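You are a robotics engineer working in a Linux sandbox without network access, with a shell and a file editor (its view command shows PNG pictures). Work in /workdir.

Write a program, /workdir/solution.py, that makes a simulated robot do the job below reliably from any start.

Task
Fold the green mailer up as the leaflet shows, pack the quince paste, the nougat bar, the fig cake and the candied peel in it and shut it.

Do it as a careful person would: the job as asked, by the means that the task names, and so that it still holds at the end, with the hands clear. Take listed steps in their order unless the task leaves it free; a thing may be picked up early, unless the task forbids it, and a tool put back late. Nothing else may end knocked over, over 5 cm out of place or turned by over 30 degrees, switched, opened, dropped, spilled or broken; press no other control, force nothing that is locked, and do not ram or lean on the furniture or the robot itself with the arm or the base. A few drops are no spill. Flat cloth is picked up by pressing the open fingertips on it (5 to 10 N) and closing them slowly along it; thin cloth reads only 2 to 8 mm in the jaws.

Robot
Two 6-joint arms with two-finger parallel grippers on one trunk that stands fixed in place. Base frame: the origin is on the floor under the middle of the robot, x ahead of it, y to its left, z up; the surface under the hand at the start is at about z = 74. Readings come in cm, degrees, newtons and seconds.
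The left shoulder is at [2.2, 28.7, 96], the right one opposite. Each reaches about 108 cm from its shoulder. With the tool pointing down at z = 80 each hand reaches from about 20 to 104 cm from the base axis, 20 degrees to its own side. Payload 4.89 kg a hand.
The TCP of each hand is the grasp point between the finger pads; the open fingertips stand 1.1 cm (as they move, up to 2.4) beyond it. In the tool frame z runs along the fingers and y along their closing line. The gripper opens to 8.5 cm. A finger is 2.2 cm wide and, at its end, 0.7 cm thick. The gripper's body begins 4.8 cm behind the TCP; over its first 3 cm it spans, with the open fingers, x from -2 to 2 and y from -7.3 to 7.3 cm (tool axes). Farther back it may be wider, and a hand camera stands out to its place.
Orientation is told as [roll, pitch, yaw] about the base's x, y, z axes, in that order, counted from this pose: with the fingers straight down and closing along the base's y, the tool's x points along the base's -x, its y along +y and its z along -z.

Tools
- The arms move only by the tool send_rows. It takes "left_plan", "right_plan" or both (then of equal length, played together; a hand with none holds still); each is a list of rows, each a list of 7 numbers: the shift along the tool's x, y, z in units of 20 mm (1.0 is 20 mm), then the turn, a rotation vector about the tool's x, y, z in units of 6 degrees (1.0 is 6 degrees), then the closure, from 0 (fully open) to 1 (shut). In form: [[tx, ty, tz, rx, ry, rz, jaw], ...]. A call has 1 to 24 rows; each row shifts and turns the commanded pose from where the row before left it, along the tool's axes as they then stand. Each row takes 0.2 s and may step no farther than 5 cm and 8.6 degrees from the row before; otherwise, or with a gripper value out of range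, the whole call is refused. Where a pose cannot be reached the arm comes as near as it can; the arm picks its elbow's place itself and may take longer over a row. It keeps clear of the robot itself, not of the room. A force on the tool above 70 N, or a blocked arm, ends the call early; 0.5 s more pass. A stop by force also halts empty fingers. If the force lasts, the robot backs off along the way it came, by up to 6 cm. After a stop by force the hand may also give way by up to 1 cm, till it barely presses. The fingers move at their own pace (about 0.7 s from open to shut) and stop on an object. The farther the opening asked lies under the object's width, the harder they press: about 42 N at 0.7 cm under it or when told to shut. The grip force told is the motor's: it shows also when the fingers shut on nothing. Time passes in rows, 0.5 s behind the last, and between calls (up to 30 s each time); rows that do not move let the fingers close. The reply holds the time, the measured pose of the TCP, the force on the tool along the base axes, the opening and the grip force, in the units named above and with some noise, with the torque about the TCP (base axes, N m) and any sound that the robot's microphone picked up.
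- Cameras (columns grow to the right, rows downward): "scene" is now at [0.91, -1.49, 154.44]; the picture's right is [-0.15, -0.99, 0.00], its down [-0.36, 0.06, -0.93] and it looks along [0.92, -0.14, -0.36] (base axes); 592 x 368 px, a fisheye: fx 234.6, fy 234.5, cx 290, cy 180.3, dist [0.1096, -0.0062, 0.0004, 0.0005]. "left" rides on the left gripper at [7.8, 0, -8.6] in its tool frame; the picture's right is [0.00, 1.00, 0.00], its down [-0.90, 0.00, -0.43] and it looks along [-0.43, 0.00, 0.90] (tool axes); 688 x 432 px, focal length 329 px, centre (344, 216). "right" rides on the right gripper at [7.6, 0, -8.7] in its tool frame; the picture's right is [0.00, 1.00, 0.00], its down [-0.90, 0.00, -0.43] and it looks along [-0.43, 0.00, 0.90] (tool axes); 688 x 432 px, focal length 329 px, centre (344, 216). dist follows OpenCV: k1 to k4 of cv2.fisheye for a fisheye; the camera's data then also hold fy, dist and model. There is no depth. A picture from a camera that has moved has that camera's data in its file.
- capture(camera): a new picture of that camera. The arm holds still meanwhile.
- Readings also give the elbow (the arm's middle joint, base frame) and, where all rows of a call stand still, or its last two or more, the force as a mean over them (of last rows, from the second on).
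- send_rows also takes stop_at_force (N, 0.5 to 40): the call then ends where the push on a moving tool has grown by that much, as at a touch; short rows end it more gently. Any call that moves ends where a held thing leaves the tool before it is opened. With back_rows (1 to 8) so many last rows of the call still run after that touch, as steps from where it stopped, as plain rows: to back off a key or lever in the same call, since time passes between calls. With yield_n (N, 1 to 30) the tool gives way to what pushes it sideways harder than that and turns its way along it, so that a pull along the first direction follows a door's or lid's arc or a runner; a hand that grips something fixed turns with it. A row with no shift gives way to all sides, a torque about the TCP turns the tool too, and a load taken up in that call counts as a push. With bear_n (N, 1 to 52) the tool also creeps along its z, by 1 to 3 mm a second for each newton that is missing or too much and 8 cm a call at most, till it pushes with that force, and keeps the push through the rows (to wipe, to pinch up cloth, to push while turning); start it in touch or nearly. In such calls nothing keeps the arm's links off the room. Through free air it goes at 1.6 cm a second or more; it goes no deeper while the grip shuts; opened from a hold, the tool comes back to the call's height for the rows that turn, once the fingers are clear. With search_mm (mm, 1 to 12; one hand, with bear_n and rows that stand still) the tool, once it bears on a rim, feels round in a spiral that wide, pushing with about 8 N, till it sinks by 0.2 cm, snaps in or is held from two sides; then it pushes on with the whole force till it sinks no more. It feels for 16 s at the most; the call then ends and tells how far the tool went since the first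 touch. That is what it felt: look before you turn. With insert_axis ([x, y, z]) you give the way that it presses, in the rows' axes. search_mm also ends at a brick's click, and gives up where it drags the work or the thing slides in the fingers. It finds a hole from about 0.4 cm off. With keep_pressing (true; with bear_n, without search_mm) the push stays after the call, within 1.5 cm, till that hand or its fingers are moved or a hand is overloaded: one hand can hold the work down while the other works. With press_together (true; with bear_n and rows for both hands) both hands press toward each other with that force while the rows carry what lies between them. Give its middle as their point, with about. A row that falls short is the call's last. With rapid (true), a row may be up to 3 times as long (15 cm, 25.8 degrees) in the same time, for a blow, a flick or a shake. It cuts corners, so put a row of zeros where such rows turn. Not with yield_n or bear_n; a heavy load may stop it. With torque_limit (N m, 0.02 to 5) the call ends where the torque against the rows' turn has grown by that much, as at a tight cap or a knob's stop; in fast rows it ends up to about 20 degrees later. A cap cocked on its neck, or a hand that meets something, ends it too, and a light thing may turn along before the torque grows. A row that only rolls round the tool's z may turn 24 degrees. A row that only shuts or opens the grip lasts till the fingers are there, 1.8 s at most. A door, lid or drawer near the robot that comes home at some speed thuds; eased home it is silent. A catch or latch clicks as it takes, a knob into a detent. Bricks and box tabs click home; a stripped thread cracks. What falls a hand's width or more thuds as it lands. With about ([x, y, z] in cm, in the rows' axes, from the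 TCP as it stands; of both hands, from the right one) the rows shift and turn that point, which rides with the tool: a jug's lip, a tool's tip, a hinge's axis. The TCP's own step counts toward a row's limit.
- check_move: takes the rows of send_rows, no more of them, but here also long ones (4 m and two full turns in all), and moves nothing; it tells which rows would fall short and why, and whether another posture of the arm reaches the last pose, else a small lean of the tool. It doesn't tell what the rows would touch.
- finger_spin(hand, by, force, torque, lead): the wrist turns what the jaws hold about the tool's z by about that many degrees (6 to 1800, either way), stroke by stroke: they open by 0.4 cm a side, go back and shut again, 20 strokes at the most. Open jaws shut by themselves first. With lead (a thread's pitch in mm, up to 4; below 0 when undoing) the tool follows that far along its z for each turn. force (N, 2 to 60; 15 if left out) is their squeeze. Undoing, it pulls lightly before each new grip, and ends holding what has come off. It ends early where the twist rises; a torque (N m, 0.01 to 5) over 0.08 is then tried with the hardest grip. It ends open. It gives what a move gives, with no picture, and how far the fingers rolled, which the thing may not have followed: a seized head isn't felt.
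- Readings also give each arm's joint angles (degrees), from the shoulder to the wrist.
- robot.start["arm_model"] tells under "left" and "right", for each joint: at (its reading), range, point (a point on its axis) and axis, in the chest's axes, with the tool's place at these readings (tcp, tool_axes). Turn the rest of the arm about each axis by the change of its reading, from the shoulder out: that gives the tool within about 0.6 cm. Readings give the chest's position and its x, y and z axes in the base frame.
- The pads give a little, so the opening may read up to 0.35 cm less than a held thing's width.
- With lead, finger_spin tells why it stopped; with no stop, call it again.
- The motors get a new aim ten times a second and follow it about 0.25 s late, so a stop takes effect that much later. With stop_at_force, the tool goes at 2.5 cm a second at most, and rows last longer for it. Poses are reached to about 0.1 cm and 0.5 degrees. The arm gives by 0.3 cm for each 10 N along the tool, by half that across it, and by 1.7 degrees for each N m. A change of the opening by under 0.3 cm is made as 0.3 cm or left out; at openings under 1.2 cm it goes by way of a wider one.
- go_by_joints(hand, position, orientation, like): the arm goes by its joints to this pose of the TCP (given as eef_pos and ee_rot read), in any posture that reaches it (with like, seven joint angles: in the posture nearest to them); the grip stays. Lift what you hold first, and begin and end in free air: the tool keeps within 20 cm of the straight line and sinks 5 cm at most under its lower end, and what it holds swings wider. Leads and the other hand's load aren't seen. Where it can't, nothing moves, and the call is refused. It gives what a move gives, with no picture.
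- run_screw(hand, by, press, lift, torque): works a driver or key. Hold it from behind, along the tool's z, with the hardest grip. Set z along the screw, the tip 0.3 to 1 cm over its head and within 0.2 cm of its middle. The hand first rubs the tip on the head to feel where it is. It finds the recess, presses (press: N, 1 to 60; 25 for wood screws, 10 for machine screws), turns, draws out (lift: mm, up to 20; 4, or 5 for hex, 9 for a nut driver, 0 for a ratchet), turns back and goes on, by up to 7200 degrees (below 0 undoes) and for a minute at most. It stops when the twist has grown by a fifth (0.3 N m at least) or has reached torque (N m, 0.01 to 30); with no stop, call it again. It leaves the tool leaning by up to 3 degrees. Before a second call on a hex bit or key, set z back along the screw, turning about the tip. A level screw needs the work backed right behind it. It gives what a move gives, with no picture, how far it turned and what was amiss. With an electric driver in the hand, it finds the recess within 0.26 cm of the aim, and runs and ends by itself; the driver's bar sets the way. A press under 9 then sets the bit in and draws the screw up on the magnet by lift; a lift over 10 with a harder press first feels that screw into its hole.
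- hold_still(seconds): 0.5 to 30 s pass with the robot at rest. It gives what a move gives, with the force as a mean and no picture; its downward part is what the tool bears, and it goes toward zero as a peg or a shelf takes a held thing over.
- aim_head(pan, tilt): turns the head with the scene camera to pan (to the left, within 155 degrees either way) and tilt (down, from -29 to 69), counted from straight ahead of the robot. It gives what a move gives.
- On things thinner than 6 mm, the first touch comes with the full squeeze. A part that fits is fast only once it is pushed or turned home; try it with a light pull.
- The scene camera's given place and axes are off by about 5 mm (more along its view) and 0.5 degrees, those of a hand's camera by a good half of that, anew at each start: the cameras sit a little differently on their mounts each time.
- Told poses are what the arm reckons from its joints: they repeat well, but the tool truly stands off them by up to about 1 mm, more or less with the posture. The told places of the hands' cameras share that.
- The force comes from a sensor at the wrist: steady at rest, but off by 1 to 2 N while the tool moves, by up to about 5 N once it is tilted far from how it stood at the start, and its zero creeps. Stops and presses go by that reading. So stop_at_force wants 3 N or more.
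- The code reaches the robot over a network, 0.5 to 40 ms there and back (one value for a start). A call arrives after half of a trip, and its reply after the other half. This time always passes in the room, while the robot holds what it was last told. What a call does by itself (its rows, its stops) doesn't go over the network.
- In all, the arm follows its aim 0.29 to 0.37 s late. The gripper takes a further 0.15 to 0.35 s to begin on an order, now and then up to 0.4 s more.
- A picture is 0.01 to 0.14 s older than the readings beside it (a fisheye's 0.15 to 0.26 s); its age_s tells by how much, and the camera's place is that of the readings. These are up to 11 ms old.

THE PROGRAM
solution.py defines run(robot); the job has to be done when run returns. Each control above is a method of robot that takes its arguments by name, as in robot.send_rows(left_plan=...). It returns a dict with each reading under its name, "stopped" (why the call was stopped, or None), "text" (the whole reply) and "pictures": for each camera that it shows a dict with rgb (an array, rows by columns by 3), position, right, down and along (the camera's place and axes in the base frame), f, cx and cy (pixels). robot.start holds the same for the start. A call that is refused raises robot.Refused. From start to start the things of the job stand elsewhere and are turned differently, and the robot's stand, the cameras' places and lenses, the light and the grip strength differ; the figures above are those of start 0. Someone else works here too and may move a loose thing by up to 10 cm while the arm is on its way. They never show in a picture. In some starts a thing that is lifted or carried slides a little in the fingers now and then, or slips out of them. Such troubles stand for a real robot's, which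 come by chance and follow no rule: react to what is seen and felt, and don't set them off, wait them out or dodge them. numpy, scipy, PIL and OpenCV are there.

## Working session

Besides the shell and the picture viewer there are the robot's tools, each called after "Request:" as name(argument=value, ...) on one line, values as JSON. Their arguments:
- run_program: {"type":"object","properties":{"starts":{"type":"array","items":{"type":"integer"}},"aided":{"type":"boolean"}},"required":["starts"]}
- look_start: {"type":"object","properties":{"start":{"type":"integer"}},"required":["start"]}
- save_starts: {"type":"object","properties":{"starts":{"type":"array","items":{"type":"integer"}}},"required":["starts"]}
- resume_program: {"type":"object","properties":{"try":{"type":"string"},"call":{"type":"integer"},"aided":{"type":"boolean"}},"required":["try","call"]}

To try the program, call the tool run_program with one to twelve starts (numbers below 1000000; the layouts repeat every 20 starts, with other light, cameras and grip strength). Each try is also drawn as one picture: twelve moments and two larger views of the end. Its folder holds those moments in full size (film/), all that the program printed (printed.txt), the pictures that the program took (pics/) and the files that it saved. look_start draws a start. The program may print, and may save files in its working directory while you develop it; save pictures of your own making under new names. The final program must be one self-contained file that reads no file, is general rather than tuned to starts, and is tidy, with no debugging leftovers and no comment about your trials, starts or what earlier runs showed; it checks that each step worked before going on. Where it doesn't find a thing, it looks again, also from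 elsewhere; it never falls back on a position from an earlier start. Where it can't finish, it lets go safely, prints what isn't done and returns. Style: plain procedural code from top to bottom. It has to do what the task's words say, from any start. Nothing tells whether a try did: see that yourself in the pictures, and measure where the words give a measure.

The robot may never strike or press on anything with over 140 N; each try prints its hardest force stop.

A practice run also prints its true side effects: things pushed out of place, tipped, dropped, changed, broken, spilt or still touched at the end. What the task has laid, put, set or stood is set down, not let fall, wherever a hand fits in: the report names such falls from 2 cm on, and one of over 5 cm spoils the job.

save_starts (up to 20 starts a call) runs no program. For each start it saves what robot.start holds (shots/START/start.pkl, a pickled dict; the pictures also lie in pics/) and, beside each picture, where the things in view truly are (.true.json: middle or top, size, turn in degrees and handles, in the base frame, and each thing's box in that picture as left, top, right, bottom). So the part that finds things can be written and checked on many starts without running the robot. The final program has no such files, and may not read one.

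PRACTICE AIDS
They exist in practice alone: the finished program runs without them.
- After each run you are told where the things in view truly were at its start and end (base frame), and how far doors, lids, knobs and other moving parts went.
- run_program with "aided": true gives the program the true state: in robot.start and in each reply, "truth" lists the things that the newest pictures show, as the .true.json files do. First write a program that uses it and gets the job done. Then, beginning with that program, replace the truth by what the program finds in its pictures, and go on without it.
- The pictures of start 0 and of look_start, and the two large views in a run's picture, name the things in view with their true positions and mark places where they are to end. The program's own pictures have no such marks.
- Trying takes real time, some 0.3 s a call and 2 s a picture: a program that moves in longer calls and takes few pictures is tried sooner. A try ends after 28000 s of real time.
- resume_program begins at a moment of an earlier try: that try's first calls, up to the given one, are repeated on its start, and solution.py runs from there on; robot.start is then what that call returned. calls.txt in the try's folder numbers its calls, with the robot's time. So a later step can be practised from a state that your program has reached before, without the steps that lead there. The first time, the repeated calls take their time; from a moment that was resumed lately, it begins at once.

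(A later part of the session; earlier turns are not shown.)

Request:
run_program(starts=[300,301,302,303,304,305,306,307,308,309,310,311], aided=true)

```text
start 300: the program ran to its end; ended at 833 s after 396 calls; force stops 0; side effects: none; picture: runs/073_start300/film.png
truly, at the start (base frame, cm): green mailer middle [77.8, -14.6, 74.1], turned -36.0 degrees; quince paste middle [95.0, 26.0, 74.9], turned 106.0 degrees; green mailer inside top [78.0, -14.3, 74.3], turned -36.0 degrees; nougat bar middle [67.8, 10.9, 74.8], turned -150.0 degrees; fig cake middle [65.6, -35.8, 74.9], turned 165.0 degrees; candied peel middle [99.5, -34.9, 74.8], turned 132.0 degrees; green mailer left inner wall middle [62.4, -3.2, 74.1], turned to 0.0 degrees (shut 90.0, open 0.0); green mailer left wall top middle [64.9, -5.1, 74.1], turned to 0.0 degrees (shut 90.0, open 0.0); green mailer left back ear middle [73.1, -0.7, 74.1], turned to 0.0 degrees (shut 90.0, open 0.0); green mailer left outer wall middle [67.5, -7.0, 74.1], turned to -0.0 degrees (shut 90.0, open 0.0); green mailer front wall middle [72.7, -21.4, 74.1], turned to 0.0 degrees (shut 90.0, open 0.0); green mailer right front ear middle [82.5, -28.5, 74.1], turned to -0.0 degrees (shut 90.0, open 0.0); green mailer left lid wing middle [79.2, 5.5, 74.1], turned to 0.0 degrees (shut 90.0, open 0.0); green mailer left front ear middle [63.2, -14.3, 74.1], turned to -0.0 degrees (shut 90.0, open 0.0); green mailer right outer wall middle [88.1, -22.1, 74.1], turned to -0.0 degrees (shut 90.0, open 0.0); green mailer right wall top middle [90.7, -24.1, 74.1], turned to 0.0 degrees (shut 90.0, open 0.0)
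truly, at the end (base frame, cm): green mailer left wall top middle [67.9, 9.6, 80.0], turned to 89.2 degrees (shut 90.0, open 0.0); green mailer right wall top middle [69.0, -9.4, 79.9], turned to 91.9 degrees (shut 90.0, open 0.0); green mailer left lid wing middle [68.0, 8.7, 77.6], turned to 92.3 degrees (shut 90.0, open 0.0); green mailer right lid wing middle [69.0, -8.4, 77.6], turned to 93.0 degrees (shut 90.0, open 0.0); green mailer left outer wall middle [67.8, 10.0, 77.1], turned to 89.5 degrees (shut 90.0, open 0.0); green mailer right outer wall middle [69.1, -9.7, 77.1], turned to 89.5 degrees (shut 90.0, open 0.0); green mailer left inner wall middle [67.9, 9.3, 77.1], turned to 90.1 degrees (shut 90.0, open 0.0); green mailer right inner wall middle [69.0, -9.0, 77.1], turned to 87.4 degrees (shut 90.0, open 0.0); green mailer lid middle [68.5, 0.1, 79.7], turned to 91.1 degrees (shut 90.0, open 0.0); green mailer front wall middle [62.8, -0.2, 77.0], turned to 89.2 degrees (shut 90.0, open 0.0); green mailer tuck flap middle [63.1, -0.2, 76.9], turned to 88.4 degrees (shut 90.0, open 0.0); green mailer back wall middle [74.0, 0.5, 77.1], turned to 91.3 degrees (shut 90.0, open 0.0)
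truly, parts that move: green mailer left inner wall turns from 90 (shut) to 0 (open) degrees: 0 at the start, 0 to 103.3 on the way, 90.1 at the end; green mailer left wall top turns from 90 (shut) to 0 (open) degrees: 0 at the start, -0.7 to 91.1 on the way, 89.2 at the end; green mailer left back ear turns from 90 (shut) to 0 (open) degrees: 0 at the start, -46.6 to 145 on the way, 89.5 at the end; green mailer left outer wall turns from 90 (shut) to 0 (open) degrees: -0 at the start, -0 to 90.4 on the way, 89.5 at the end; green mailer front wall turns from 90 (shut) to 0 (open) degrees: 0 at the start, -0.3 to 142.8 on the way, 89.2 at the end; green mailer right front ear turns from 90 (shut) to 0 (open) degrees: -0 at the start, -18.1 to 146.4 on the way, 89.5 at the end; green mailer left lid wing turns from 90 (shut) to 0 (open) degrees: 0 at the start, 0 to 156.6 on the way, 92.3 at the end; green mailer left front ear turns from 90 (shut) to 0 (open) degrees: -0 at the start, -18.1 to 145.6 on the way, 89.5 at the end
The mailer is folded, packed and shut.

start 301: the program ran to its end; ended at 819 s after 383 calls; force stops 0; side effects: none; picture: runs/073_start301/film.png
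truly, at the start (base frame, cm): green mailer middle [67.0, -7.7, 74.1], turned -78.0 degrees; quince paste middle [69.3, 25.6, 74.9], turned 55.0 degrees; green mailer inside top [67.4, -7.6, 74.3], turned -78.0 degrees; nougat bar middle [80.3, 18.1, 74.8], turned 112.0 degrees; fig cake middle [87.9, -33.1, 74.9], turned 2.0 degrees; candied peel middle [76.6, -56.7, 74.8], turned -39.0 degrees; green mailer left inner wall middle [63.0, 11.0, 74.1], turned to 0.0 degrees (shut 90.0, open 0.0); green mailer left wall top middle [63.6, 7.9, 74.1], turned to 0.0 degrees (shut 90.0, open 0.0); green mailer left outer wall middle [64.3, 4.7, 74.1], turned to -0.0 degrees (shut 90.0, open 0.0); green mailer left back ear middle [72.7, 5.8, 74.1], turned to 0.0 degrees (shut 90.0, open 0.0); green mailer right front ear middle [61.3, -21.2, 74.1], turned to -0.0 degrees (shut 90.0, open 0.0); green mailer left front ear middle [56.2, 2.2, 74.1], turned to -0.0 degrees (shut 90.0, open 0.0); green mailer right inner wall middle [71.1, -26.4, 74.1], turned to 0.0 degrees (shut 90.0, open 0.0); green mailer left lid wing middle [81.4, 6.5, 74.1], turned to 0.0 degrees (shut 90.0, open 0.0); green mailer right wall top middle [70.4, -23.3, 74.1], turned to 0.0 degrees (shut 90.0, open 0.0); green mailer right outer wall middle [69.7, -20.2, 74.1], turned to -0.0 degrees (shut 90.0, open 0.0)
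truly, at the end (base frame, cm): green mailer right wall top middle [63.0, -9.7, 80.0], turned to 89.5 degrees (shut 90.0, open 0.0); green mailer left wall top middle [63.5, 9.3, 80.0], turned to 89.1 degrees (shut 90.0, open 0.0); green mailer right lid wing middle [63.1, -8.8, 77.6], turned to 93.2 degrees (shut 90.0, open 0.0); green mailer left lid wing middle [63.6, 8.4, 77.6], turned to 92.4 degrees (shut 90.0, open 0.0); green mailer right outer wall middle [63.0, -10.0, 77.1], turned to 89.5 degrees (shut 90.0, open 0.0); green mailer left outer wall middle [63.6, 9.7, 77.1], turned to 89.5 degrees (shut 90.0, open 0.0); green mailer right inner wall middle [63.0, -9.3, 77.1], turned to 89.8 degrees (shut 90.0, open 0.0); green mailer left inner wall middle [63.5, 9.0, 77.1], turned to 90.1 degrees (shut 90.0, open 0.0); green mailer lid middle [63.3, -0.2, 79.7], turned to 91.1 degrees (shut 90.0, open 0.0); green mailer front wall middle [57.6, 0.0, 77.0], turned to 89.1 degrees (shut 90.0, open 0.0); green mailer tuck flap middle [57.9, 0.0, 76.9], turned to 88.5 degrees (shut 90.0, open 0.0); green mailer back wall middle [68.9, -0.3, 77.1], turned to 91.3 degrees (shut 90.0, open 0.0)
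truly, parts that move: green mailer left inner wall turns from 90 (shut) to 0 (open) degrees: 0 at the start, 0 to 109.8 on the way, 90.1 at the end; green mailer left wall top turns from 90 (shut) to 0 (open) degrees: 0 at the start, -0.6 to 97.7 on the way, 89.1 at the end; green mailer left outer wall turns from 90 (shut) to 0 (open) degrees: -0 at the start, -0 to 90.4 on the way, 89.5 at the end; green mailer left back ear turns from 90 (shut) to 0 (open) degrees: 0 at the start, -51.5 to 145.5 on the way, 89.5 at the end; green mailer right front ear turns from 90 (shut) to 0 (open) degrees: -0 at the start, -22.9 to 147.4 on the way, 89.5 at the end; green mailer left front ear turns from 90 (shut) to 0 (open) degrees: -0 at the start, -22.9 to 148.4 on the way, 89.5 at the end; green mailer right inner wall turns from 90 (shut) to 0 (open) degrees: 0 at the start, 0 to 110.5 on the way, 89.8 at the end; green mailer left lid wing turns from 90 (shut) to 0 (open) degrees: 0 at the start, 0 to 156.6 on the way, 92.4 at the end
The mailer is folded, packed and shut.

start 302: the program ran to its end; ended at 795 s after 376 calls; force stops 0; side effects: none; picture: runs/073_start302/film.png
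truly, at the start (base frame, cm): green mailer middle [66.0, -10.1, 74.1], turned -91.0 degrees; quince paste middle [71.8, 21.7, 74.9], turned 14.0 degrees; green mailer inside top [66.4, -10.1, 74.3], turned -91.0 degrees; nougat bar middle [87.4, 9.5, 74.8], turned -157.0 degrees; fig cake middle [55.8, -45.0, 74.9], turned -163.0 degrees; candied peel middle [66.6, -39.1, 74.8], turned -16.0 degrees; green mailer left front ear middle [57.8, 2.0, 74.1], turned to -0.0 degrees (shut 90.0, open 0.0); green mailer left inner wall middle [66.3, 9.1, 74.1], turned to 0.0 degrees (shut 90.0, open 0.0); green mailer left wall top middle [66.3, 5.9, 74.1], turned to 0.0 degrees (shut 90.0, open 0.0); green mailer left outer wall middle [66.2, 2.7, 74.1], turned to -0.0 degrees (shut 90.0, open 0.0); green mailer left back ear middle [74.6, 1.8, 74.1], turned to 0.0 degrees (shut 90.0, open 0.0); green mailer front wall middle [57.5, -9.9, 74.1], turned to 0.0 degrees (shut 90.0, open 0.0); green mailer right inner wall middle [65.8, -29.2, 74.1], turned to 0.0 degrees (shut 90.0, open 0.0); green mailer right front ear middle [57.4, -21.9, 74.1], turned to -0.0 degrees (shut 90.0, open 0.0); green mailer right wall top middle [65.8, -26.0, 74.1], turned to 0.0 degrees (shut 90.0, open 0.0); green mailer right outer wall middle [65.9, -22.8, 74.1], turned to -0.0 degrees (shut 90.0, open 0.0)
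truly, at the end (base frame, cm): green mailer right wall top middle [59.2, -9.5, 80.0], turned to 89.8 degrees (shut 90.0, open 0.0); green mailer left wall top middle [58.7, 9.6, 80.0], turned to 87.4 degrees (shut 90.0, open 0.0); green mailer right lid wing middle [59.2, -8.6, 77.6], turned to 92.1 degrees (shut 90.0, open 0.0); green mailer right outer wall middle [59.2, -9.8, 77.1], turned to 89.5 degrees (shut 90.0, open 0.0); green mailer left lid wing middle [58.7, 8.7, 77.6], turned to 92.7 degrees (shut 90.0, open 0.0); green mailer right inner wall middle [59.2, -9.1, 77.1], turned to 89.5 degrees (shut 90.0, open 0.0); green mailer left outer wall middle [58.6, 9.9, 77.1], turned to 89.5 degrees (shut 90.0, open 0.0); green mailer left inner wall middle [58.7, 9.2, 77.1], turned to 91.9 degrees (shut 90.0, open 0.0); green mailer lid middle [59.0, 0.1, 79.7], turned to 91.3 degrees (shut 90.0, open 0.0); green mailer front wall middle [53.2, -0.1, 77.0], turned to 89.3 degrees (shut 90.0, open 0.0); green mailer tuck flap middle [53.5, -0.1, 76.9], turned to 88.3 degrees (shut 90.0, open 0.0); green mailer back wall middle [64.5, 0.2, 77.1], turned to 91.1 degrees (shut 90.0, open 0.0)
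truly, parts that move: green mailer left front ear turns from 90 (shut) to 0 (open) degrees: -0 at the start, -19.2 to 144.6 on the way, 89.5 at the end; green mailer left inner wall turns from 90 (shut) to 0 (open) degrees: 0 at the start, 0 to 110.4 on the way, 91.9 at the end; green mailer left wall top turns from 90 (shut) to 0 (open) degrees: 0 at the start, -0.7 to 93.4 on the way, 87.4 at the end; green mailer left outer wall turns from 90 (shut) to 0 (open) degrees: -0 at the start, -0 to 90.4 on the way, 89.5 at the end; green mailer left back ear turns from 90 (shut) to 0 (open) degrees: 0 at the start, -54.5 to 147.3 on the way, 89.5 at the end; green mailer front wall turns from 90 (shut) to 0 (open) degrees: 0 at the start, -0.1 to 143.2 on the way, 89.3 at the end; green mailer right inner wall turns from 90 (shut) to 0 (open) degrees: 0 at the start, 0 to 109.4 on the way, 89.5 at the end; green mailer right front ear turns from 90 (shut) to 0 (open) degrees: -0 at the start, -19.2 to 149.9 on the way, 89.5 at the end
The mailer is folded, packed and shut.

start 303: the program ran to its end; ended at 819 s after 398 calls; force stops 0; side effects: none; picture: runs/073_start303/film.png
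truly, at the start (base frame, cm): green mailer middle [70.7, -9.6, 74.1], turned -98.0 degrees; quince paste middle [75.2, 21.1, 74.9], turned 39.0 degrees; green mailer inside top [71.1, -9.6, 74.3], turned -98.0 degrees; nougat bar middle [63.7, 29.6, 74.8], turned -138.0 degrees; fig cake middle [59.0, -34.9, 74.9], turned -1.0 degrees; candied peel middle [71.8, -39.4, 74.8], turned 150.0 degrees; green mailer right inner wall middle [67.9, -28.5, 74.1], turned to 0.0 degrees (shut 90.0, open 0.0); green mailer right wall top middle [68.3, -25.4, 74.1], turned to 0.0 degrees (shut 90.0, open 0.0); green mailer right front ear middle [60.6, -20.2, 74.1], turned to -0.0 degrees (shut 90.0, open 0.0); green mailer right outer wall middle [68.8, -22.2, 74.1], turned to -0.0 degrees (shut 90.0, open 0.0); green mailer left inner wall middle [73.5, 9.4, 74.1], turned to 0.0 degrees (shut 90.0, open 0.0); green mailer left wall top middle [73.1, 6.2, 74.1], turned to 0.0 degrees (shut 90.0, open 0.0); green mailer right back ear middle [77.3, -22.7, 74.1], turned to 0.0 degrees (shut 90.0, open 0.0); green mailer left front ear middle [64.1, 3.5, 74.1], turned to -0.0 degrees (shut 90.0, open 0.0); green mailer left outer wall middle [72.6, 3.0, 74.1], turned to -0.0 degrees (shut 90.0, open 0.0); green mailer front wall middle [62.3, -8.3, 74.1], turned to 0.0 degrees (shut 90.0, open 0.0)
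truly, at the end (base frame, cm): green mailer left wall top middle [63.0, 9.5, 80.0], turned to 89.3 degrees (shut 90.0, open 0.0); green mailer right wall top middle [63.3, -9.6, 80.0], turned to 86.5 degrees (shut 90.0, open 0.0); green mailer left lid wing middle [63.0, 8.5, 77.6], turned to 93.2 degrees (shut 90.0, open 0.0); green mailer right lid wing middle [63.3, -8.7, 77.6], turned to 91.1 degrees (shut 90.0, open 0.0); green mailer left outer wall middle [63.0, 9.8, 77.1], turned to 89.5 degrees (shut 90.0, open 0.0); green mailer right outer wall middle [63.3, -9.9, 77.1], turned to 89.5 degrees (shut 90.0, open 0.0); green mailer left inner wall middle [63.0, 9.1, 77.1], turned to 89.9 degrees (shut 90.0, open 0.0); green mailer right inner wall middle [63.3, -9.2, 77.1], turned to 92.8 degrees (shut 90.0, open 0.0); green mailer lid middle [63.2, -0.1, 79.8], turned to 90.9 degrees (shut 90.0, open 0.0); green mailer tuck flap middle [57.7, -0.1, 77.0], turned to 88.7 degrees (shut 90.0, open 0.0); green mailer front wall middle [57.4, -0.1, 77.0], turned to 89.3 degrees (shut 90.0, open 0.0); green mailer back wall middle [68.7, 0.0, 77.1], turned to 91.2 degrees (shut 90.0, open 0.0)
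truly, parts that move: green mailer right inner wall turns from 90 (shut) to 0 (open) degrees: 0 at the start, 0 to 110.1 on the way, 92.8 at the end; green mailer right wall top turns from 90 (shut) to 0 (open) degrees: 0 at the start, 0 to 99.5 on the way, 86.5 at the end; green mailer right front ear turns from 90 (shut) to 0 (open) degrees: -0 at the start, -17.7 to 146.7 on the way, 89.5 at the end; green mailer right outer wall turns from 90 (shut) to 0 (open) degrees: -0 at the start, -0 to 90.4 on the way, 89.5 at the end; green mailer left inner wall turns from 90 (shut) to 0 (open) degrees: 0 at the start, 0 to 110.7 on the way, 89.9 at the end; green mailer left wall top turns from 90 (shut) to 0 (open) degrees: 0 at the start, -0.7 to 93 on the way, 89.3 at the end; green mailer right back ear turns from 90 (shut) to 0 (open) degrees: 0 at the start, -49.6 to 143.5 on the way, 89.5 at the end; green mailer left front ear turns from 90 (shut) to 0 (open) degrees: -0 at the start, -17.7 to 149.8 on the way, 89.5 at the end
Backing off: stopped in row 6 (left hand): the held thing left the tool; the commanded pose is now the measured one
The mailer is folded, packed and shut.

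start 304: the program ran to its end; ended at 663 s after 362 calls; force stops 1, the hardest at 70 N; side effects: none; picture: runs/073_start304/film.png
truly, at the start (base frame, cm): green mailer middle [54.4, -8.0, 74.1], turned -87.0 degrees; quince paste middle [74.0, 30.1, 74.9], turned -173.0 degrees; green mailer inside top [54.8, -8.0, 74.3], turned -87.0 degrees; nougat bar middle [69.8, 16.0, 74.8], turned 44.0 degrees; fig cake middle [83.1, -26.7, 74.9], turned 17.0 degrees; candied peel middle [55.7, -36.5, 74.8], turned 34.0 degrees; green mailer left inner wall middle [53.4, 11.1, 74.1], turned to 0.0 degrees (shut 90.0, open 0.0); green mailer left wall top middle [53.5, 7.9, 74.1], turned to 0.0 degrees (shut 90.0, open 0.0); green mailer left outer wall middle [53.7, 4.7, 74.1], turned to -0.0 degrees (shut 90.0, open 0.0); green mailer right inner wall middle [55.4, -27.2, 74.1], turned to 0.0 degrees (shut 90.0, open 0.0); green mailer right wall top middle [55.2, -24.0, 74.1], turned to 0.0 degrees (shut 90.0, open 0.0); green mailer left back ear middle [62.1, 4.4, 74.1], turned to 0.0 degrees (shut 90.0, open 0.0); green mailer left front ear middle [45.3, 3.5, 74.1], turned to -0.0 degrees (shut 90.0, open 0.0); green mailer right outer wall middle [55.1, -20.8, 74.1], turned to -0.0 degrees (shut 90.0, open 0.0); green mailer right back ear middle [63.4, -19.5, 74.1], turned to 0.0 degrees (shut 90.0, open 0.0); green mailer right front ear middle [46.6, -20.4, 74.1], turned to -0.0 degrees (shut 90.0, open 0.0)
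truly, at the end (base frame, cm): green mailer middle [56.4, -0.6, 74.1], turned -88.0 degrees; quince paste middle [53.8, 15.2, 74.9], turned -92.0 degrees; green mailer inside top [56.8, -0.5, 74.3], turned -88.0 degrees; nougat bar middle [65.1, 37.9, 74.8], turned 44.0 degrees; fig cake middle [76.8, -38.1, 74.9], turned 17.0 degrees; candied peel middle [55.7, -36.5, 74.8], turned 34.0 degrees; green mailer right lid wing middle [63.9, -11.1, 85.4], turned to 0.0 degrees (shut 90.0, open 0.0); green mailer left lid wing middle [63.1, 10.5, 85.4], turned to 0.0 degrees (shut 90.0, open 0.0); green mailer tuck flap middle [65.4, -0.2, 93.1], turned to -0.3 degrees (shut 90.0, open 0.0); green mailer right wall top middle [56.8, -10.1, 79.9], turned to 93.4 degrees (shut 90.0, open 0.0); green mailer left wall top middle [56.0, 9.0, 80.0], turned to 87.6 degrees (shut 90.0, open 0.0); green mailer lid middle [63.5, -0.3, 85.3], turned to -13.6 degrees (shut 90.0, open 0.0); green mailer right outer wall middle [56.8, -10.4, 77.1], turned to 89.5 degrees (shut 90.0, open 0.0); green mailer right inner wall middle [56.8, -9.7, 77.1], turned to 85.8 degrees (shut 90.0, open 0.0); green mailer left outer wall middle [56.0, 9.3, 77.1], turned to 89.5 degrees (shut 90.0, open 0.0); green mailer right front ear middle [53.6, -10.2, 76.9], turned to 89.5 degrees (shut 90.0, open 0.0)
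truly, parts that move: green mailer left inner wall turns from 90 (shut) to 0 (open) degrees: 0 at the start, 0 to 110.6 on the way, 91.6 at the end; green mailer left wall top turns from 90 (shut) to 0 (open) degrees: 0 at the start, -0.7 to 93 on the way, 87.6 at the end; green mailer left outer wall turns from 90 (shut) to 0 (open) degrees: -0 at the start, -0.1 to 90.4 on the way, 89.5 at the end; green mailer right inner wall turns from 90 (shut) to 0 (open) degrees: 0 at the start, 0 to 99 on the way, 85.8 at the end; green mailer right wall top turns from 90 (shut) to 0 (open) degrees: 0 at the start, 0 to 99.4 on the way, 93.4 at the end; green mailer left back ear turns from 90 (shut) to 0 (open) degrees: 0 at the start, -54.8 to 147.8 on the way, 89.5 at the end; green mailer left front ear turns from 90 (shut) to 0 (open) degrees: -0 at the start, -23.5 to 145.2 on the way, 89.5 at the end; green mailer right outer wall turns from 90 (shut) to 0 (open) degrees: -0 at the start, -0 to 90.4 on the way, 89.5 at the end
Backing off: stopped in row 4 (right hand): the force on the tool passed its limit at 70 N (the readings are from after the stop); the commanded pose is now the measured one
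Backing off: stopped in row 22 (left hand): the held thing left the tool; the commanded pose is now the measured one
Backing off: the quince paste could not be picked up
Backing off: the quince paste could not be picked up
Not done: pack it, shut it (the quince paste is not in the mailer).

start 305: the program ran to its end; ended at 842 s after 393 calls; force stops 0; side effects: none; picture: runs/073_start305/film.png
truly, at the start (base frame, cm): green mailer middle [57.8, -10.8, 74.1], turned -82.0 degrees; quince paste middle [76.1, 16.1, 74.9], turned -89.0 degrees; green mailer inside top [58.2, -10.8, 74.3], turned -82.0 degrees; nougat bar middle [64.8, 33.1, 74.8], turned -113.0 degrees; fig cake middle [74.1, -36.9, 74.9], turned -157.0 degrees; candied peel middle [75.7, -26.2, 74.8], turned -18.0 degrees; green mailer left inner wall middle [55.2, 8.1, 74.1], turned to 0.0 degrees (shut 90.0, open 0.0); green mailer left wall top middle [55.6, 5.0, 74.1], turned to 0.0 degrees (shut 90.0, open 0.0); green mailer left outer wall middle [56.0, 1.8, 74.1], turned to -0.0 degrees (shut 90.0, open 0.0); green mailer left back ear middle [64.5, 2.2, 74.1], turned to 0.0 degrees (shut 90.0, open 0.0); green mailer left front ear middle [47.8, -0.1, 74.1], turned to -0.0 degrees (shut 90.0, open 0.0); green mailer right wall top middle [59.9, -26.7, 74.1], turned to 0.0 degrees (shut 90.0, open 0.0); green mailer right inner wall middle [60.4, -29.8, 74.1], turned to 0.0 degrees (shut 90.0, open 0.0); green mailer right outer wall middle [59.5, -23.5, 74.1], turned to -0.0 degrees (shut 90.0, open 0.0); green mailer right front ear middle [51.1, -23.9, 74.1], turned to -0.0 degrees (shut 90.0, open 0.0); green mailer left lid wing middle [73.2, 2.2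, 74.1], turned to 0.0 degrees (shut 90.0, open 0.0)
truly, at the end (base frame, cm): green mailer left wall top middle [54.6, 9.5, 80.0], turned to 89.9 degrees (shut 90.0, open 0.0); green mailer right wall top middle [55.3, -9.5, 79.9], turned to 92.3 degrees (shut 90.0, open 0.0); green mailer left lid wing middle [54.7, 8.6, 77.6], turned to 91.9 degrees (shut 90.0, open 0.0); green mailer right lid wing middle [55.3, -8.6, 77.6], turned to 92.7 degrees (shut 90.0, open 0.0); green mailer left outer wall middle [54.6, 9.8, 77.1], turned to 89.5 degrees (shut 90.0, open 0.0); green mailer right outer wall middle [55.3, -9.9, 77.1], turned to 89.5 degrees (shut 90.0, open 0.0); green mailer left inner wall middle [54.7, 9.1, 77.1], turned to 89.4 degrees (shut 90.0, open 0.0); green mailer right inner wall middle [55.3, -9.2, 77.1], turned to 87.0 degrees (shut 90.0, open 0.0); green mailer lid middle [55.0, 0.0, 79.8], turned to 90.8 degrees (shut 90.0, open 0.0); green mailer tuck flap middle [49.6, -0.2, 77.0], turned to 88.8 degrees (shut 90.0, open 0.0); green mailer front wall middle [49.3, -0.2, 77.0], turned to 89.2 degrees (shut 90.0, open 0.0); green mailer back wall middle [60.6, 0.2, 77.1], turned to 91.2 degrees (shut 90.0, open 0.0)
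truly, parts that move: green mailer left inner wall turns from 90 (shut) to 0 (open) degrees: 0 at the start, 0 to 110.3 on the way, 89.4 at the end; green mailer left wall top turns from 90 (shut) to 0 (open) degrees: 0 at the start, -0.8 to 95.1 on the way, 89.9 at the end; green mailer left outer wall turns from 90 (shut) to 0 (open) degrees: -0 at the start, -0.1 to 90.4 on the way, 89.5 at the end; green mailer left back ear turns from 90 (shut) to 0 (open) degrees: 0 at the start, -52.7 to 150.3 on the way, 89.5 at the end; green mailer left front ear turns from 90 (shut) to 0 (open) degrees: -0 at the start, -17.4 to 144.8 on the way, 89.5 at the end; green mailer right wall top turns from 90 (shut) to 0 (open) degrees: 0 at the start, 0 to 99.3 on the way, 92.3 at the end; green mailer right inner wall turns from 90 (shut) to 0 (open) degrees: 0 at the start, 0 to 99.2 on the way, 87 at the end; green mailer right outer wall turns from 90 (shut) to 0 (open) degrees: -0 at the start, -0 to 90.4 on the way, 89.5 at the end
The mailer is folded, packed and shut.

start 306: the program ran to its end; ended at 833 s after 400 calls; force stops 0; side effects: none; picture: runs/073_start306/film.png
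truly, at the start (base frame, cm): green mailer middle [57.0, 0.5, 74.1], turned -111.0 degrees; quince paste middle [62.9, 36.0, 74.9], turned 55.0 degrees; green mailer inside top [57.3, 0.4, 74.3], turned -111.0 degrees; nougat bar middle [87.6, 29.7, 74.8], turned -152.0 degrees; fig cake middle [49.9, -27.2, 74.9], turned -69.0 degrees; candied peel middle [68.0, -28.1, 74.8], turned -7.0 degrees; green mailer left inner wall middle [63.8, 18.4, 74.1], turned to 0.0 degrees (shut 90.0, open 0.0); green mailer left wall top middle [62.7, 15.5, 74.1], turned to 0.0 degrees (shut 90.0, open 0.0); green mailer left outer wall middle [61.5, 12.4, 74.1], turned to -0.0 degrees (shut 90.0, open 0.0); green mailer left front ear middle [53.4, 14.7, 74.1], turned to -0.0 degrees (shut 90.0, open 0.0); green mailer right lid wing middle [69.0, -15.7, 74.1], turned to 0.0 degrees (shut 90.0, open 0.0); green mailer right back ear middle [60.6, -13.7, 74.1], turned to 0.0 degrees (shut 90.0, open 0.0); green mailer left back ear middle [69.1, 8.7, 74.1], turned to 0.0 degrees (shut 90.0, open 0.0); green mailer right inner wall middle [50.2, -17.4, 74.1], turned to 0.0 degrees (shut 90.0, open 0.0); green mailer right wall top middle [51.3, -14.4, 74.1], turned to 0.0 degrees (shut 90.0, open 0.0); green mailer right outer wall middle [52.4, -11.4, 74.1], turned to -0.0 degrees (shut 90.0, open 0.0)
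truly, at the end (base frame, cm): green mailer left wall top middle [55.4, 9.3, 79.9], turned to 91.5 degrees (shut 90.0, open 0.0); green mailer right wall top middle [54.4, -9.7, 80.0], turned to 90.3 degrees (shut 90.0, open 0.0); green mailer left lid wing middle [55.4, 8.3, 77.6], turned to 93.4 degrees (shut 90.0, open 0.0); green mailer right lid wing middle [54.5, -8.8, 77.6], turned to 92.0 degrees (shut 90.0, open 0.0); green mailer left outer wall middle [55.4, 9.6, 77.1], turned to 89.5 degrees (shut 90.0, open 0.0); green mailer right outer wall middle [54.4, -10.1, 77.1], turned to 89.5 degrees (shut 90.0, open 0.0); green mailer left inner wall middle [55.4, 8.9, 77.1], turned to 87.8 degrees (shut 90.0, open 0.0); green mailer right inner wall middle [54.4, -9.3, 77.1], turned to 89.0 degrees (shut 90.0, open 0.0); green mailer lid middle [54.9, -0.2, 79.7], turned to 91.2 degrees (shut 90.0, open 0.0); green mailer front wall middle [49.2, 0.1, 77.0], turned to 89.3 degrees (shut 90.0, open 0.0); green mailer tuck flap middle [49.5, 0.1, 76.9], turned to 88.3 degrees (shut 90.0, open 0.0); green mailer back wall middle [60.5, -0.5, 77.1], turned to 91.2 degrees (shut 90.0, open 0.0)
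truly, parts that move: green mailer left inner wall turns from 90 (shut) to 0 (open) degrees: 0 at the start, 0 to 111.1 on the way, 87.8 at the end; green mailer left wall top turns from 90 (shut) to 0 (open) degrees: 0 at the start, -0.7 to 97.7 on the way, 91.5 at the end; green mailer left outer wall turns from 90 (shut) to 0 (open) degrees: -0 at the start, -0 to 90.4 on the way, 89.5 at the end; green mailer left front ear turns from 90 (shut) to 0 (open) degrees: -0 at the start, -20.7 to 148.6 on the way, 89.5 at the end; green mailer right lid wing turns from 90 (shut) to 0 (open) degrees: 0 at the start, 0 to 156.1 on the way, 92 at the end; green mailer right back ear turns from 90 (shut) to 0 (open) degrees: 0 at the start, -51.7 to 146.8 on the way, 89.5 at the end; green mailer left back ear turns from 90 (shut) to 0 (open) degrees: 0 at the start, -51.7 to 146.8 on the way, 89.5 at the end; green mailer right inner wall turns from 90 (shut) to 0 (open) degrees: 0 at the start, 0 to 108.2 on the way, 89 at the end
The mailer is folded, packed and shut.

start 307: the program ran to its end; ended at 855 s after 403 calls; force stops 0; side effects: none; picture: runs/073_start307/film.png
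truly, at the start (base frame, cm): green mailer middle [76.9, 11.0, 74.1], turned -165.0 degrees; quince paste middle [62.3, 34.4, 74.9], turned 3.0 degrees; green mailer inside top [77.0, 10.6, 74.3], turned -165.0 degrees; nougat bar middle [74.3, 40.1, 74.8], turned -25.0 degrees; fig cake middle [68.5, -37.6, 74.9], turned -32.0 degrees; candied peel middle [74.1, -22.9, 74.8], turned 88.0 degrees; green mailer right lid wing middle [70.8, -8.2, 74.1], turned to 0.0 degrees (shut 90.0, open 0.0); green mailer right back ear middle [67.5, -0.2, 74.1], turned to 0.0 degrees (shut 90.0, open 0.0); green mailer right inner wall middle [58.4, 6.1, 74.1], turned to 0.0 degrees (shut 90.0, open 0.0); green mailer right wall top middle [61.4, 6.9, 74.1], turned to 0.0 degrees (shut 90.0, open 0.0); green mailer right outer wall middle [64.6, 7.7, 74.1], turned to -0.0 degrees (shut 90.0, open 0.0); green mailer front wall middle [74.7, 19.2, 74.1], turned to 0.0 degrees (shut 90.0, open 0.0); green mailer lid middle [81.2, -5.4, 74.1], turned to -0.0 degrees (shut 90.0, open 0.0); green mailer tuck flap middle [83.3, -13.1, 74.1], turned to -0.0 degrees (shut 90.0, open 0.0); green mailer right front ear middle [63.2, 16.1, 74.1], turned to -0.0 degrees (shut 90.0, open 0.0); green mailer back wall middle [79.1, 2.7, 74.1], turned to -0.0 degrees (shut 90.0, open 0.0)
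truly, at the end (base frame, cm): green mailer right wall top middle [63.0, -9.4, 80.0], turned to 89.8 degrees (shut 90.0, open 0.0); green mailer left wall top middle [63.1, 9.7, 79.9], turned to 92.8 degrees (shut 90.0, open 0.0); green mailer left lid wing middle [63.1, 8.8, 77.6], turned to 92.0 degrees (shut 90.0, open 0.0); green mailer right lid wing middle [63.0, -8.5, 77.6], turned to 92.6 degrees (shut 90.0, open 0.0); green mailer left outer wall middle [63.1, 10.0, 77.1], turned to 89.5 degrees (shut 90.0, open 0.0); green mailer right outer wall middle [63.0, -9.7, 77.1], turned to 89.5 degrees (shut 90.0, open 0.0); green mailer right inner wall middle [63.0, -9.0, 77.1], turned to 89.5 degrees (shut 90.0, open 0.0); green mailer left inner wall middle [63.1, 9.3, 77.1], turned to 86.5 degrees (shut 90.0, open 0.0); green mailer lid middle [63.1, 0.1, 79.7], turned to 91.1 degrees (shut 90.0, open 0.0); green mailer front wall middle [57.4, 0.2, 77.0], turned to 89.2 degrees (shut 90.0, open 0.0); green mailer tuck flap middle [57.7, 0.2, 77.0], turned to 88.5 degrees (shut 90.0, open 0.0); green mailer back wall middle [68.6, 0.1, 77.1], turned to 91.2 degrees (shut 90.0, open 0.0)
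truly, parts that move: green mailer right lid wing turns from 90 (shut) to 0 (open) degrees: 0 at the start, 0 to 157.1 on the way, 92.6 at the end; green mailer right back ear turns from 90 (shut) to 0 (open) degrees: 0 at the start, -51.8 to 145.7 on the way, 89.5 at the end; green mailer right inner wall turns from 90 (shut) to 0 (open) degrees: 0 at the start, 0 to 99.4 on the way, 89.5 at the end; green mailer right wall top turns from 90 (shut) to 0 (open) degrees: 0 at the start, 0 to 99.3 on the way, 89.8 at the end; green mailer right outer wall turns from 90 (shut) to 0 (open) degrees: -0 at the start, -0.1 to 90.4 on the way, 89.5 at the end; green mailer front wall turns from 90 (shut) to 0 (open) degrees: 0 at the start, -0.4 to 143.8 on the way, 89.2 at the end; green mailer lid turns from 90 (shut) to 0 (open) degrees: -0 at the start, -39 to 91.1 on the way, 91.1 at the end; green mailer tuck flap turns from 90 (shut) to 0 (open) degrees: -0 at the start, -2.4 to 122.2 on the way, 88.5 at the end
Backing off: stopped in row 5 (left hand): the held thing left the tool; the commanded pose is now the measured one
The mailer is folded, packed and shut.

start 308: the program ran to its end; ended at 848 s after 405 calls; force stops 0; side effects: none; picture: runs/073_start308/film.png
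truly, at the start (base frame, cm): green mailer middle [62.8, 10.3, 74.1], turned -115.0 degrees; quince paste middle [82.5, 41.5, 74.9], turned 51.0 degrees; green mailer inside top [63.1, 10.1, 74.3], turned -115.0 degrees; nougat bar middle [88.8, 21.8, 74.8], turned 49.0 degrees; fig cake middle [59.5, -25.9, 74.9], turned -89.0 degrees; candied peel middle [78.1, -14.7, 74.8], turned 59.0 degrees; green mailer left front ear middle [60.1, 24.7, 74.1], turned to -0.0 degrees (shut 90.0, open 0.0); green mailer left wall top middle [69.4, 24.8, 74.1], turned to 0.0 degrees (shut 90.0, open 0.0); green mailer left inner wall middle [70.7, 27.7, 74.1], turned to 0.0 degrees (shut 90.0, open 0.0); green mailer left outer wall middle [68.1, 21.9, 74.1], turned to -0.0 degrees (shut 90.0, open 0.0); green mailer front wall middle [55.0, 13.8, 74.1], turned to 0.0 degrees (shut 90.0, open 0.0); green mailer right inner wall middle [54.8, -7.1, 74.1], turned to 0.0 degrees (shut 90.0, open 0.0); green mailer right wall top middle [56.1, -4.3, 74.1], turned to 0.0 degrees (shut 90.0, open 0.0); green mailer right outer wall middle [57.5, -1.3, 74.1], turned to -0.0 degrees (shut 90.0, open 0.0); green mailer right back ear middle [65.5, -4.1, 74.1], turned to 0.0 degrees (shut 90.0, open 0.0); green mailer left back ear middle [75.4, 17.7, 74.1], turned to 0.0 degrees (shut 90.0, open 0.0)
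truly, at the end (base frame, cm): green mailer left wall top middle [59.7, 9.5, 79.9], turned to 91.2 degrees (shut 90.0, open 0.0); green mailer right wall top middle [59.4, -9.5, 80.0], turned to 88.1 degrees (shut 90.0, open 0.0); green mailer left lid wing middle [59.7, 8.6, 77.6], turned to 92.1 degrees (shut 90.0, open 0.0); green mailer right lid wing middle [59.5, -8.7, 77.6], turned to 90.1 degrees (shut 90.0, open 0.0); green mailer left outer wall middle [59.7, 9.9, 77.1], turned to 89.5 degrees (shut 90.0, open 0.0); green mailer right outer wall middle [59.4, -9.8, 77.1], turned to 89.5 degrees (shut 90.0, open 0.0); green mailer left inner wall middle [59.7, 9.1, 77.1], turned to 88.1 degrees (shut 90.0, open 0.0); green mailer right inner wall middle [59.5, -9.1, 77.1], turned to 91.1 degrees (shut 90.0, open 0.0); green mailer lid middle [59.6, 0.0, 79.7], turned to 90.8 degrees (shut 90.0, open 0.0); green mailer tuck flap middle [54.2, 0.1, 77.0], turned to 88.7 degrees (shut 90.0, open 0.0); green mailer front wall middle [53.9, 0.1, 77.0], turned to 89.2 degrees (shut 90.0, open 0.0); green mailer back wall middle [65.1, -0.1, 77.1], turned to 91.2 degrees (shut 90.0, open 0.0)
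truly, parts that move: green mailer left front ear turns from 90 (shut) to 0 (open) degrees: -0 at the start, -23.2 to 146.3 on the way, 89.5 at the end; green mailer left wall top turns from 90 (shut) to 0 (open) degrees: 0 at the start, -0.6 to 94.7 on the way, 91.2 at the end; green mailer left inner wall turns from 90 (shut) to 0 (open) degrees: 0 at the start, 0 to 110.4 on the way, 88.1 at the end; green mailer left outer wall turns from 90 (shut) to 0 (open) degrees: -0 at the start, -0 to 90.4 on the way, 89.5 at the end; green mailer front wall turns from 90 (shut) to 0 (open) degrees: 0 at the start, 0 to 144.7 on the way, 89.2 at the end; green mailer right inner wall turns from 90 (shut) to 0 (open) degrees: 0 at the start, 0 to 108.9 on the way, 91.1 at the end; green mailer right wall top turns from 90 (shut) to 0 (open) degrees: 0 at the start, 0 to 99.6 on the way, 88.1 at the end; green mailer right outer wall turns from 90 (shut) to 0 (open) degrees: -0 at the start, -0 to 90.4 on the way, 89.5 at the end
The mailer is folded, packed and shut.

start 309: the program ran to its end; ended at 807 s after 378 calls; force stops 0; side effects: none; picture: runs/073_start309/film.png
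truly, at the start (base frame, cm): green mailer middle [71.4, 10.8, 74.1], turned -35.0 degrees; quince paste middle [69.4, 40.1, 74.9], turned -168.0 degrees; green mailer inside top [71.6, 11.1, 74.3], turned -35.0 degrees; nougat bar middle [78.6, 47.9, 74.8], turned 165.0 degrees; fig cake middle [60.2, -17.9, 74.9], turned -171.0 degrees; candied peel middle [88.0, -13.4, 74.8], turned 122.0 degrees; green mailer front wall middle [66.6, 3.8, 74.1], turned to 0.0 degrees (shut 90.0, open 0.0); green mailer left lid wing middle [72.1, 31.0, 74.1], turned to 0.0 degrees (shut 90.0, open 0.0); green mailer right front ear middle [76.5, -2.9, 74.1], turned to -0.0 degrees (shut 90.0, open 0.0); green mailer left back ear middle [66.3, 24.5, 74.1], turned to 0.0 degrees (shut 90.0, open 0.0); green mailer left inner wall middle [55.6, 21.7, 74.1], turned to 0.0 degrees (shut 90.0, open 0.0); green mailer left wall top middle [58.2, 19.9, 74.1], turned to 0.0 degrees (shut 90.0, open 0.0); green mailer left outer wall middle [60.9, 18.0, 74.1], turned to -0.0 degrees (shut 90.0, open 0.0); green mailer left front ear middle [56.8, 10.7, 74.1], turned to -0.0 degrees (shut 90.0, open 0.0); green mailer right outer wall middle [81.9, 3.6, 74.1], turned to -0.0 degrees (shut 90.0, open 0.0); green mailer right wall top middle [84.6, 1.7, 74.1], turned to 0.0 degrees (shut 90.0, open 0.0)
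truly, at the end (base frame, cm): green mailer left wall top middle [63.3, 9.8, 80.0], turned to 89.7 degrees (shut 90.0, open 0.0); green mailer right wall top middle [64.0, -9.2, 80.0], turned to 90.1 degrees (shut 90.0, open 0.0); green mailer left lid wing middle [63.4, 8.9, 77.6], turned to 92.8 degrees (shut 90.0, open 0.0); green mailer right lid wing middle [64.0, -8.3, 77.6], turned to 92.6 degrees (shut 90.0, open 0.0); green mailer left outer wall middle [63.3, 10.1, 77.1], turned to 89.5 degrees (shut 90.0, open 0.0); green mailer right outer wall middle [64.0, -9.6, 77.1], turned to 89.5 degrees (shut 90.0, open 0.0); green mailer left inner wall middle [63.3, 9.4, 77.1], turned to 89.6 degrees (shut 90.0, open 0.0); green mailer right inner wall middle [64.0, -8.9, 77.1], turned to 89.1 degrees (shut 90.0, open 0.0); green mailer lid middle [63.7, 0.3, 79.7], turned to 91.2 degrees (shut 90.0, open 0.0); green mailer front wall middle [57.9, 0.1, 77.0], turned to 89.2 degrees (shut 90.0, open 0.0); green mailer tuck flap middle [58.2, 0.1, 76.9], turned to 88.4 degrees (shut 90.0, open 0.0); green mailer back wall middle [69.2, 0.5, 77.1], turned to 91.2 degrees (shut 90.0, open 0.0)
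truly, parts that move: green mailer front wall turns from 90 (shut) to 0 (open) degrees: 0 at the start, 0 to 143.8 on the way, 89.2 at the end; green mailer left lid wing turns from 90 (shut) to 0 (open) degrees: 0 at the start, 0 to 157.3 on the way, 92.8 at the end; green mailer right front ear turns from 90 (shut) to 0 (open) degrees: -0 at the start, -21 to 150.6 on the way, 89.5 at the end; green mailer left back ear turns from 90 (shut) to 0 (open) degrees: 0 at the start, -48.1 to 149 on the way, 89.5 at the end; green mailer left inner wall turns from 90 (shut) to 0 (open) degrees: 0 at the start, 0 to 110.6 on the way, 89.6 at the end; green mailer left wall top turns from 90 (shut) to 0 (open) degrees: 0 at the start, -0.6 to 92.5 on the way, 89.7 at the end; green mailer left outer wall turns from 90 (shut) to 0 (open) degrees: -0 at the start, -0 to 90.4 on the way, 89.5 at the end; green mailer left front ear turns from 90 (shut) to 0 (open) degrees: -0 at the start, -21 to 142.7 on the way, 89.5 at the end
The mailer is folded, packed and shut.

start 310: the program ran to its end; ended at 811 s after 384 calls; force stops 0; side effects: none; picture: runs/073_start310/film.png
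truly, at the start (base frame, cm): green mailer middle [65.8, 8.8, 74.1], turned -96.0 degrees; quince paste middle [62.2, 42.5, 74.9], turned 165.0 degrees; green mailer inside top [66.2, 8.8, 74.3], turned -96.0 degrees; nougat bar middle [83.1, 28.2, 74.8], turned 66.0 degrees; fig cake middle [56.4, -20.1, 74.9], turned -91.0 degrees; candied peel middle [61.3, -30.5, 74.8], turned 104.0 degrees; green mailer left front ear middle [58.8, 21.7, 74.1], turned to -0.0 degrees (shut 90.0, open 0.0); green mailer front wall middle [57.3, 9.8, 74.1], turned to 0.0 degrees (shut 90.0, open 0.0); green mailer left outer wall middle [67.2, 21.5, 74.1], turned to -0.0 degrees (shut 90.0, open 0.0); green mailer left wall top middle [67.6, 24.7, 74.1], turned to 0.0 degrees (shut 90.0, open 0.0); green mailer left inner wall middle [67.9, 27.9, 74.1], turned to 0.0 degrees (shut 90.0, open 0.0); green mailer right inner wall middle [63.7, -10.2, 74.1], turned to 0.0 degrees (shut 90.0, open 0.0); green mailer right front ear middle [56.1, -2.2, 74.1], turned to -0.0 degrees (shut 90.0, open 0.0); green mailer right wall top middle [64.0, -7.1, 74.1], turned to 0.0 degrees (shut 90.0, open 0.0); green mailer right outer wall middle [64.4, -3.8, 74.1], turned to -0.0 degrees (shut 90.0, open 0.0); green mailer left back ear middle [75.5, 19.8, 74.1], turned to 0.0 degrees (shut 90.0, open 0.0)
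truly, at the end (base frame, cm): green mailer right wall top middle [57.6, -9.5, 80.0], turned to 89.9 degrees (shut 90.0, open 0.0); green mailer left wall top middle [57.1, 9.5, 80.0], turned to 88.3 degrees (shut 90.0, open 0.0); green mailer right lid wing middle [57.6, -8.6, 77.6], turned to 92.6 degrees (shut 90.0, open 0.0); green mailer left lid wing middle [57.2, 8.6, 77.6], turned to 92.5 degrees (shut 90.0, open 0.0); green mailer right outer wall middle [57.6, -9.9, 77.1], turned to 89.5 degrees (shut 90.0, open 0.0); green mailer left outer wall middle [57.1, 9.8, 77.1], turned to 89.5 degrees (shut 90.0, open 0.0); green mailer right inner wall middle [57.6, -9.1, 77.1], turned to 89.4 degrees (shut 90.0, open 0.0); green mailer left inner wall middle [57.1, 9.1, 77.1], turned to 91.0 degrees (shut 90.0, open 0.0); green mailer lid middle [57.4, 0.0, 79.7], turned to 91.2 degrees (shut 90.0, open 0.0); green mailer front wall middle [51.7, -0.1, 77.0], turned to 89.2 degrees (shut 90.0, open 0.0); green mailer tuck flap middle [52.0, -0.1, 76.9], turned to 88.3 degrees (shut 90.0, open 0.0); green mailer back wall middle [62.9, 0.1, 77.1], turned to 91.2 degrees (shut 90.0, open 0.0)
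truly, parts that move: green mailer left front ear turns from 90 (shut) to 0 (open) degrees: -0 at the start, -16.2 to 150.9 on the way, 89.5 at the end; green mailer front wall turns from 90 (shut) to 0 (open) degrees: 0 at the start, 0 to 142.1 on the way, 89.2 at the end; green mailer left outer wall turns from 90 (shut) to 0 (open) degrees: -0 at the start, -0.1 to 90.4 on the way, 89.5 at the end; green mailer left wall top turns from 90 (shut) to 0 (open) degrees: 0 at the start, -0.7 to 95.6 on the way, 88.3 at the end; green mailer left inner wall turns from 90 (shut) to 0 (open) degrees: 0 at the start, 0 to 108.8 on the way, 91 at the end; green mailer right inner wall turns from 90 (shut) to 0 (open) degrees: 0 at the start, 0 to 109.3 on the way, 89.4 at the end; green mailer right front ear turns from 90 (shut) to 0 (open) degrees: -0 at the start, -16.2 to 146.3 on the way, 89.5 at the end; green mailer right wall top turns from 90 (shut) to 0 (open) degrees: 0 at the start, 0 to 99.4 on the way, 89.9 at the end
The mailer is folded, packed and shut.

start 311: the program ran to its end; ended at 893 s after 407 calls; force stops 0; side effects: none; picture: runs/073_start311/film.png
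truly, at the start (base frame, cm): green mailer middle [74.6, -6.3, 74.1], turned 96.0 degrees; quince paste middle [88.6, 13.7, 74.9], turned -25.0 degrees; green mailer inside top [74.2, -6.3, 74.3], turned 96.0 degrees; nougat bar middle [75.3, 23.7, 74.8], turned -43.0 degrees; fig cake middle [66.4, -48.5, 74.9], turned -54.0 degrees; candied peel middle [88.5, -32.6, 74.8], turned 165.0 degrees; green mailer left lid wing middle [58.9, -18.9, 74.1], turned to 0.0 degrees (shut 90.0, open 0.0); green mailer left back ear middle [67.6, -19.1, 74.1], turned to 0.0 degrees (shut 90.0, open 0.0); green mailer right lid wing middle [56.5, 2.7, 74.1], turned to 0.0 degrees (shut 90.0, open 0.0); green mailer right back ear middle [65.0, 4.7, 74.1], turned to 0.0 degrees (shut 90.0, open 0.0); green mailer left inner wall middle [76.7, -25.3, 74.1], turned to 0.0 degrees (shut 90.0, open 0.0); green mailer right inner wall middle [72.6, 12.8, 74.1], turned to 0.0 degrees (shut 90.0, open 0.0); green mailer left wall top middle [76.4, -22.2, 74.1], turned to 0.0 degrees (shut 90.0, open 0.0); green mailer lid middle [57.8, -8.1, 74.1], turned to -0.0 degrees (shut 90.0, open 0.0); green mailer right wall top middle [72.9, 9.6, 74.1], turned to 0.0 degrees (shut 90.0, open 0.0); green mailer left outer wall middle [76.0, -19.0, 74.1], turned to -0.0 degrees (shut 90.0, open 0.0)
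truly, at the end (base frame, cm): green mailer left wall top middle [58.5, 10.0, 79.9], turned to 92.3 degrees (shut 90.0, open 0.0); green mailer right wall top middle [58.5, -9.0, 79.9], turned to 91.4 degrees (shut 90.0, open 0.0); green mailer left lid wing middle [58.6, 9.1, 77.6], turned to 93.2 degrees (shut 90.0, open 0.0); green mailer right lid wing middle [58.5, -8.1, 77.6], turned to 91.9 degrees (shut 90.0, open 0.0); green mailer left outer wall middle [58.5, 10.3, 77.1], turned to 89.5 degrees (shut 90.0, open 0.0); green mailer right outer wall middle [58.5, -9.4, 77.1], turned to 89.5 degrees (shut 90.0, open 0.0); green mailer left inner wall middle [58.5, 9.6, 77.1], turned to 87.0 degrees (shut 90.0, open 0.0); green mailer right inner wall middle [58.5, -8.7, 77.1], turned to 87.9 degrees (shut 90.0, open 0.0); green mailer lid middle [58.5, 0.5, 79.7], turned to 91.1 degrees (shut 90.0, open 0.0); green mailer front wall middle [52.8, 0.5, 77.0], turned to 89.3 degrees (shut 90.0, open 0.0); green mailer tuck flap middle [53.1, 0.5, 77.0], turned to 88.5 degrees (shut 90.0, open 0.0); green mailer back wall middle [64.1, 0.5, 77.1], turned to 91.1 degrees (shut 90.0, open 0.0)
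truly, parts that move: green mailer left lid wing turns from 90 (shut) to 0 (open) degrees: 0 at the start, 0 to 158 on the way, 93.2 at the end; green mailer left back ear turns from 90 (shut) to 0 (open) degrees: 0 at the start, -47.4 to 150.6 on the way, 89.5 at the end; green mailer right lid wing turns from 90 (shut) to 0 (open) degrees: 0 at the start, 0 to 156.1 on the way, 91.9 at the end; green mailer right back ear turns from 90 (shut) to 0 (open) degrees: 0 at the start, -47.4 to 144.3 on the way, 89.5 at the end; green mailer left inner wall turns from 90 (shut) to 0 (open) degrees: 0 at the start, 0 to 109.6 on the way, 87 at the end; green mailer right inner wall turns from 90 (shut) to 0 (open) degrees: 0 at the start, 0 to 99.8 on the way, 87.9 at the end; green mailer left wall top turns from 90 (shut) to 0 (open) degrees: 0 at the start, -0.7 to 93.9 on the way, 92.3 at the end; green mailer lid turns from 90 (shut) to 0 (open) degrees: -0 at the start, -38.2 to 91.1 on the way, 91.1 at the end
The mailer is folded, packed and shut.
```

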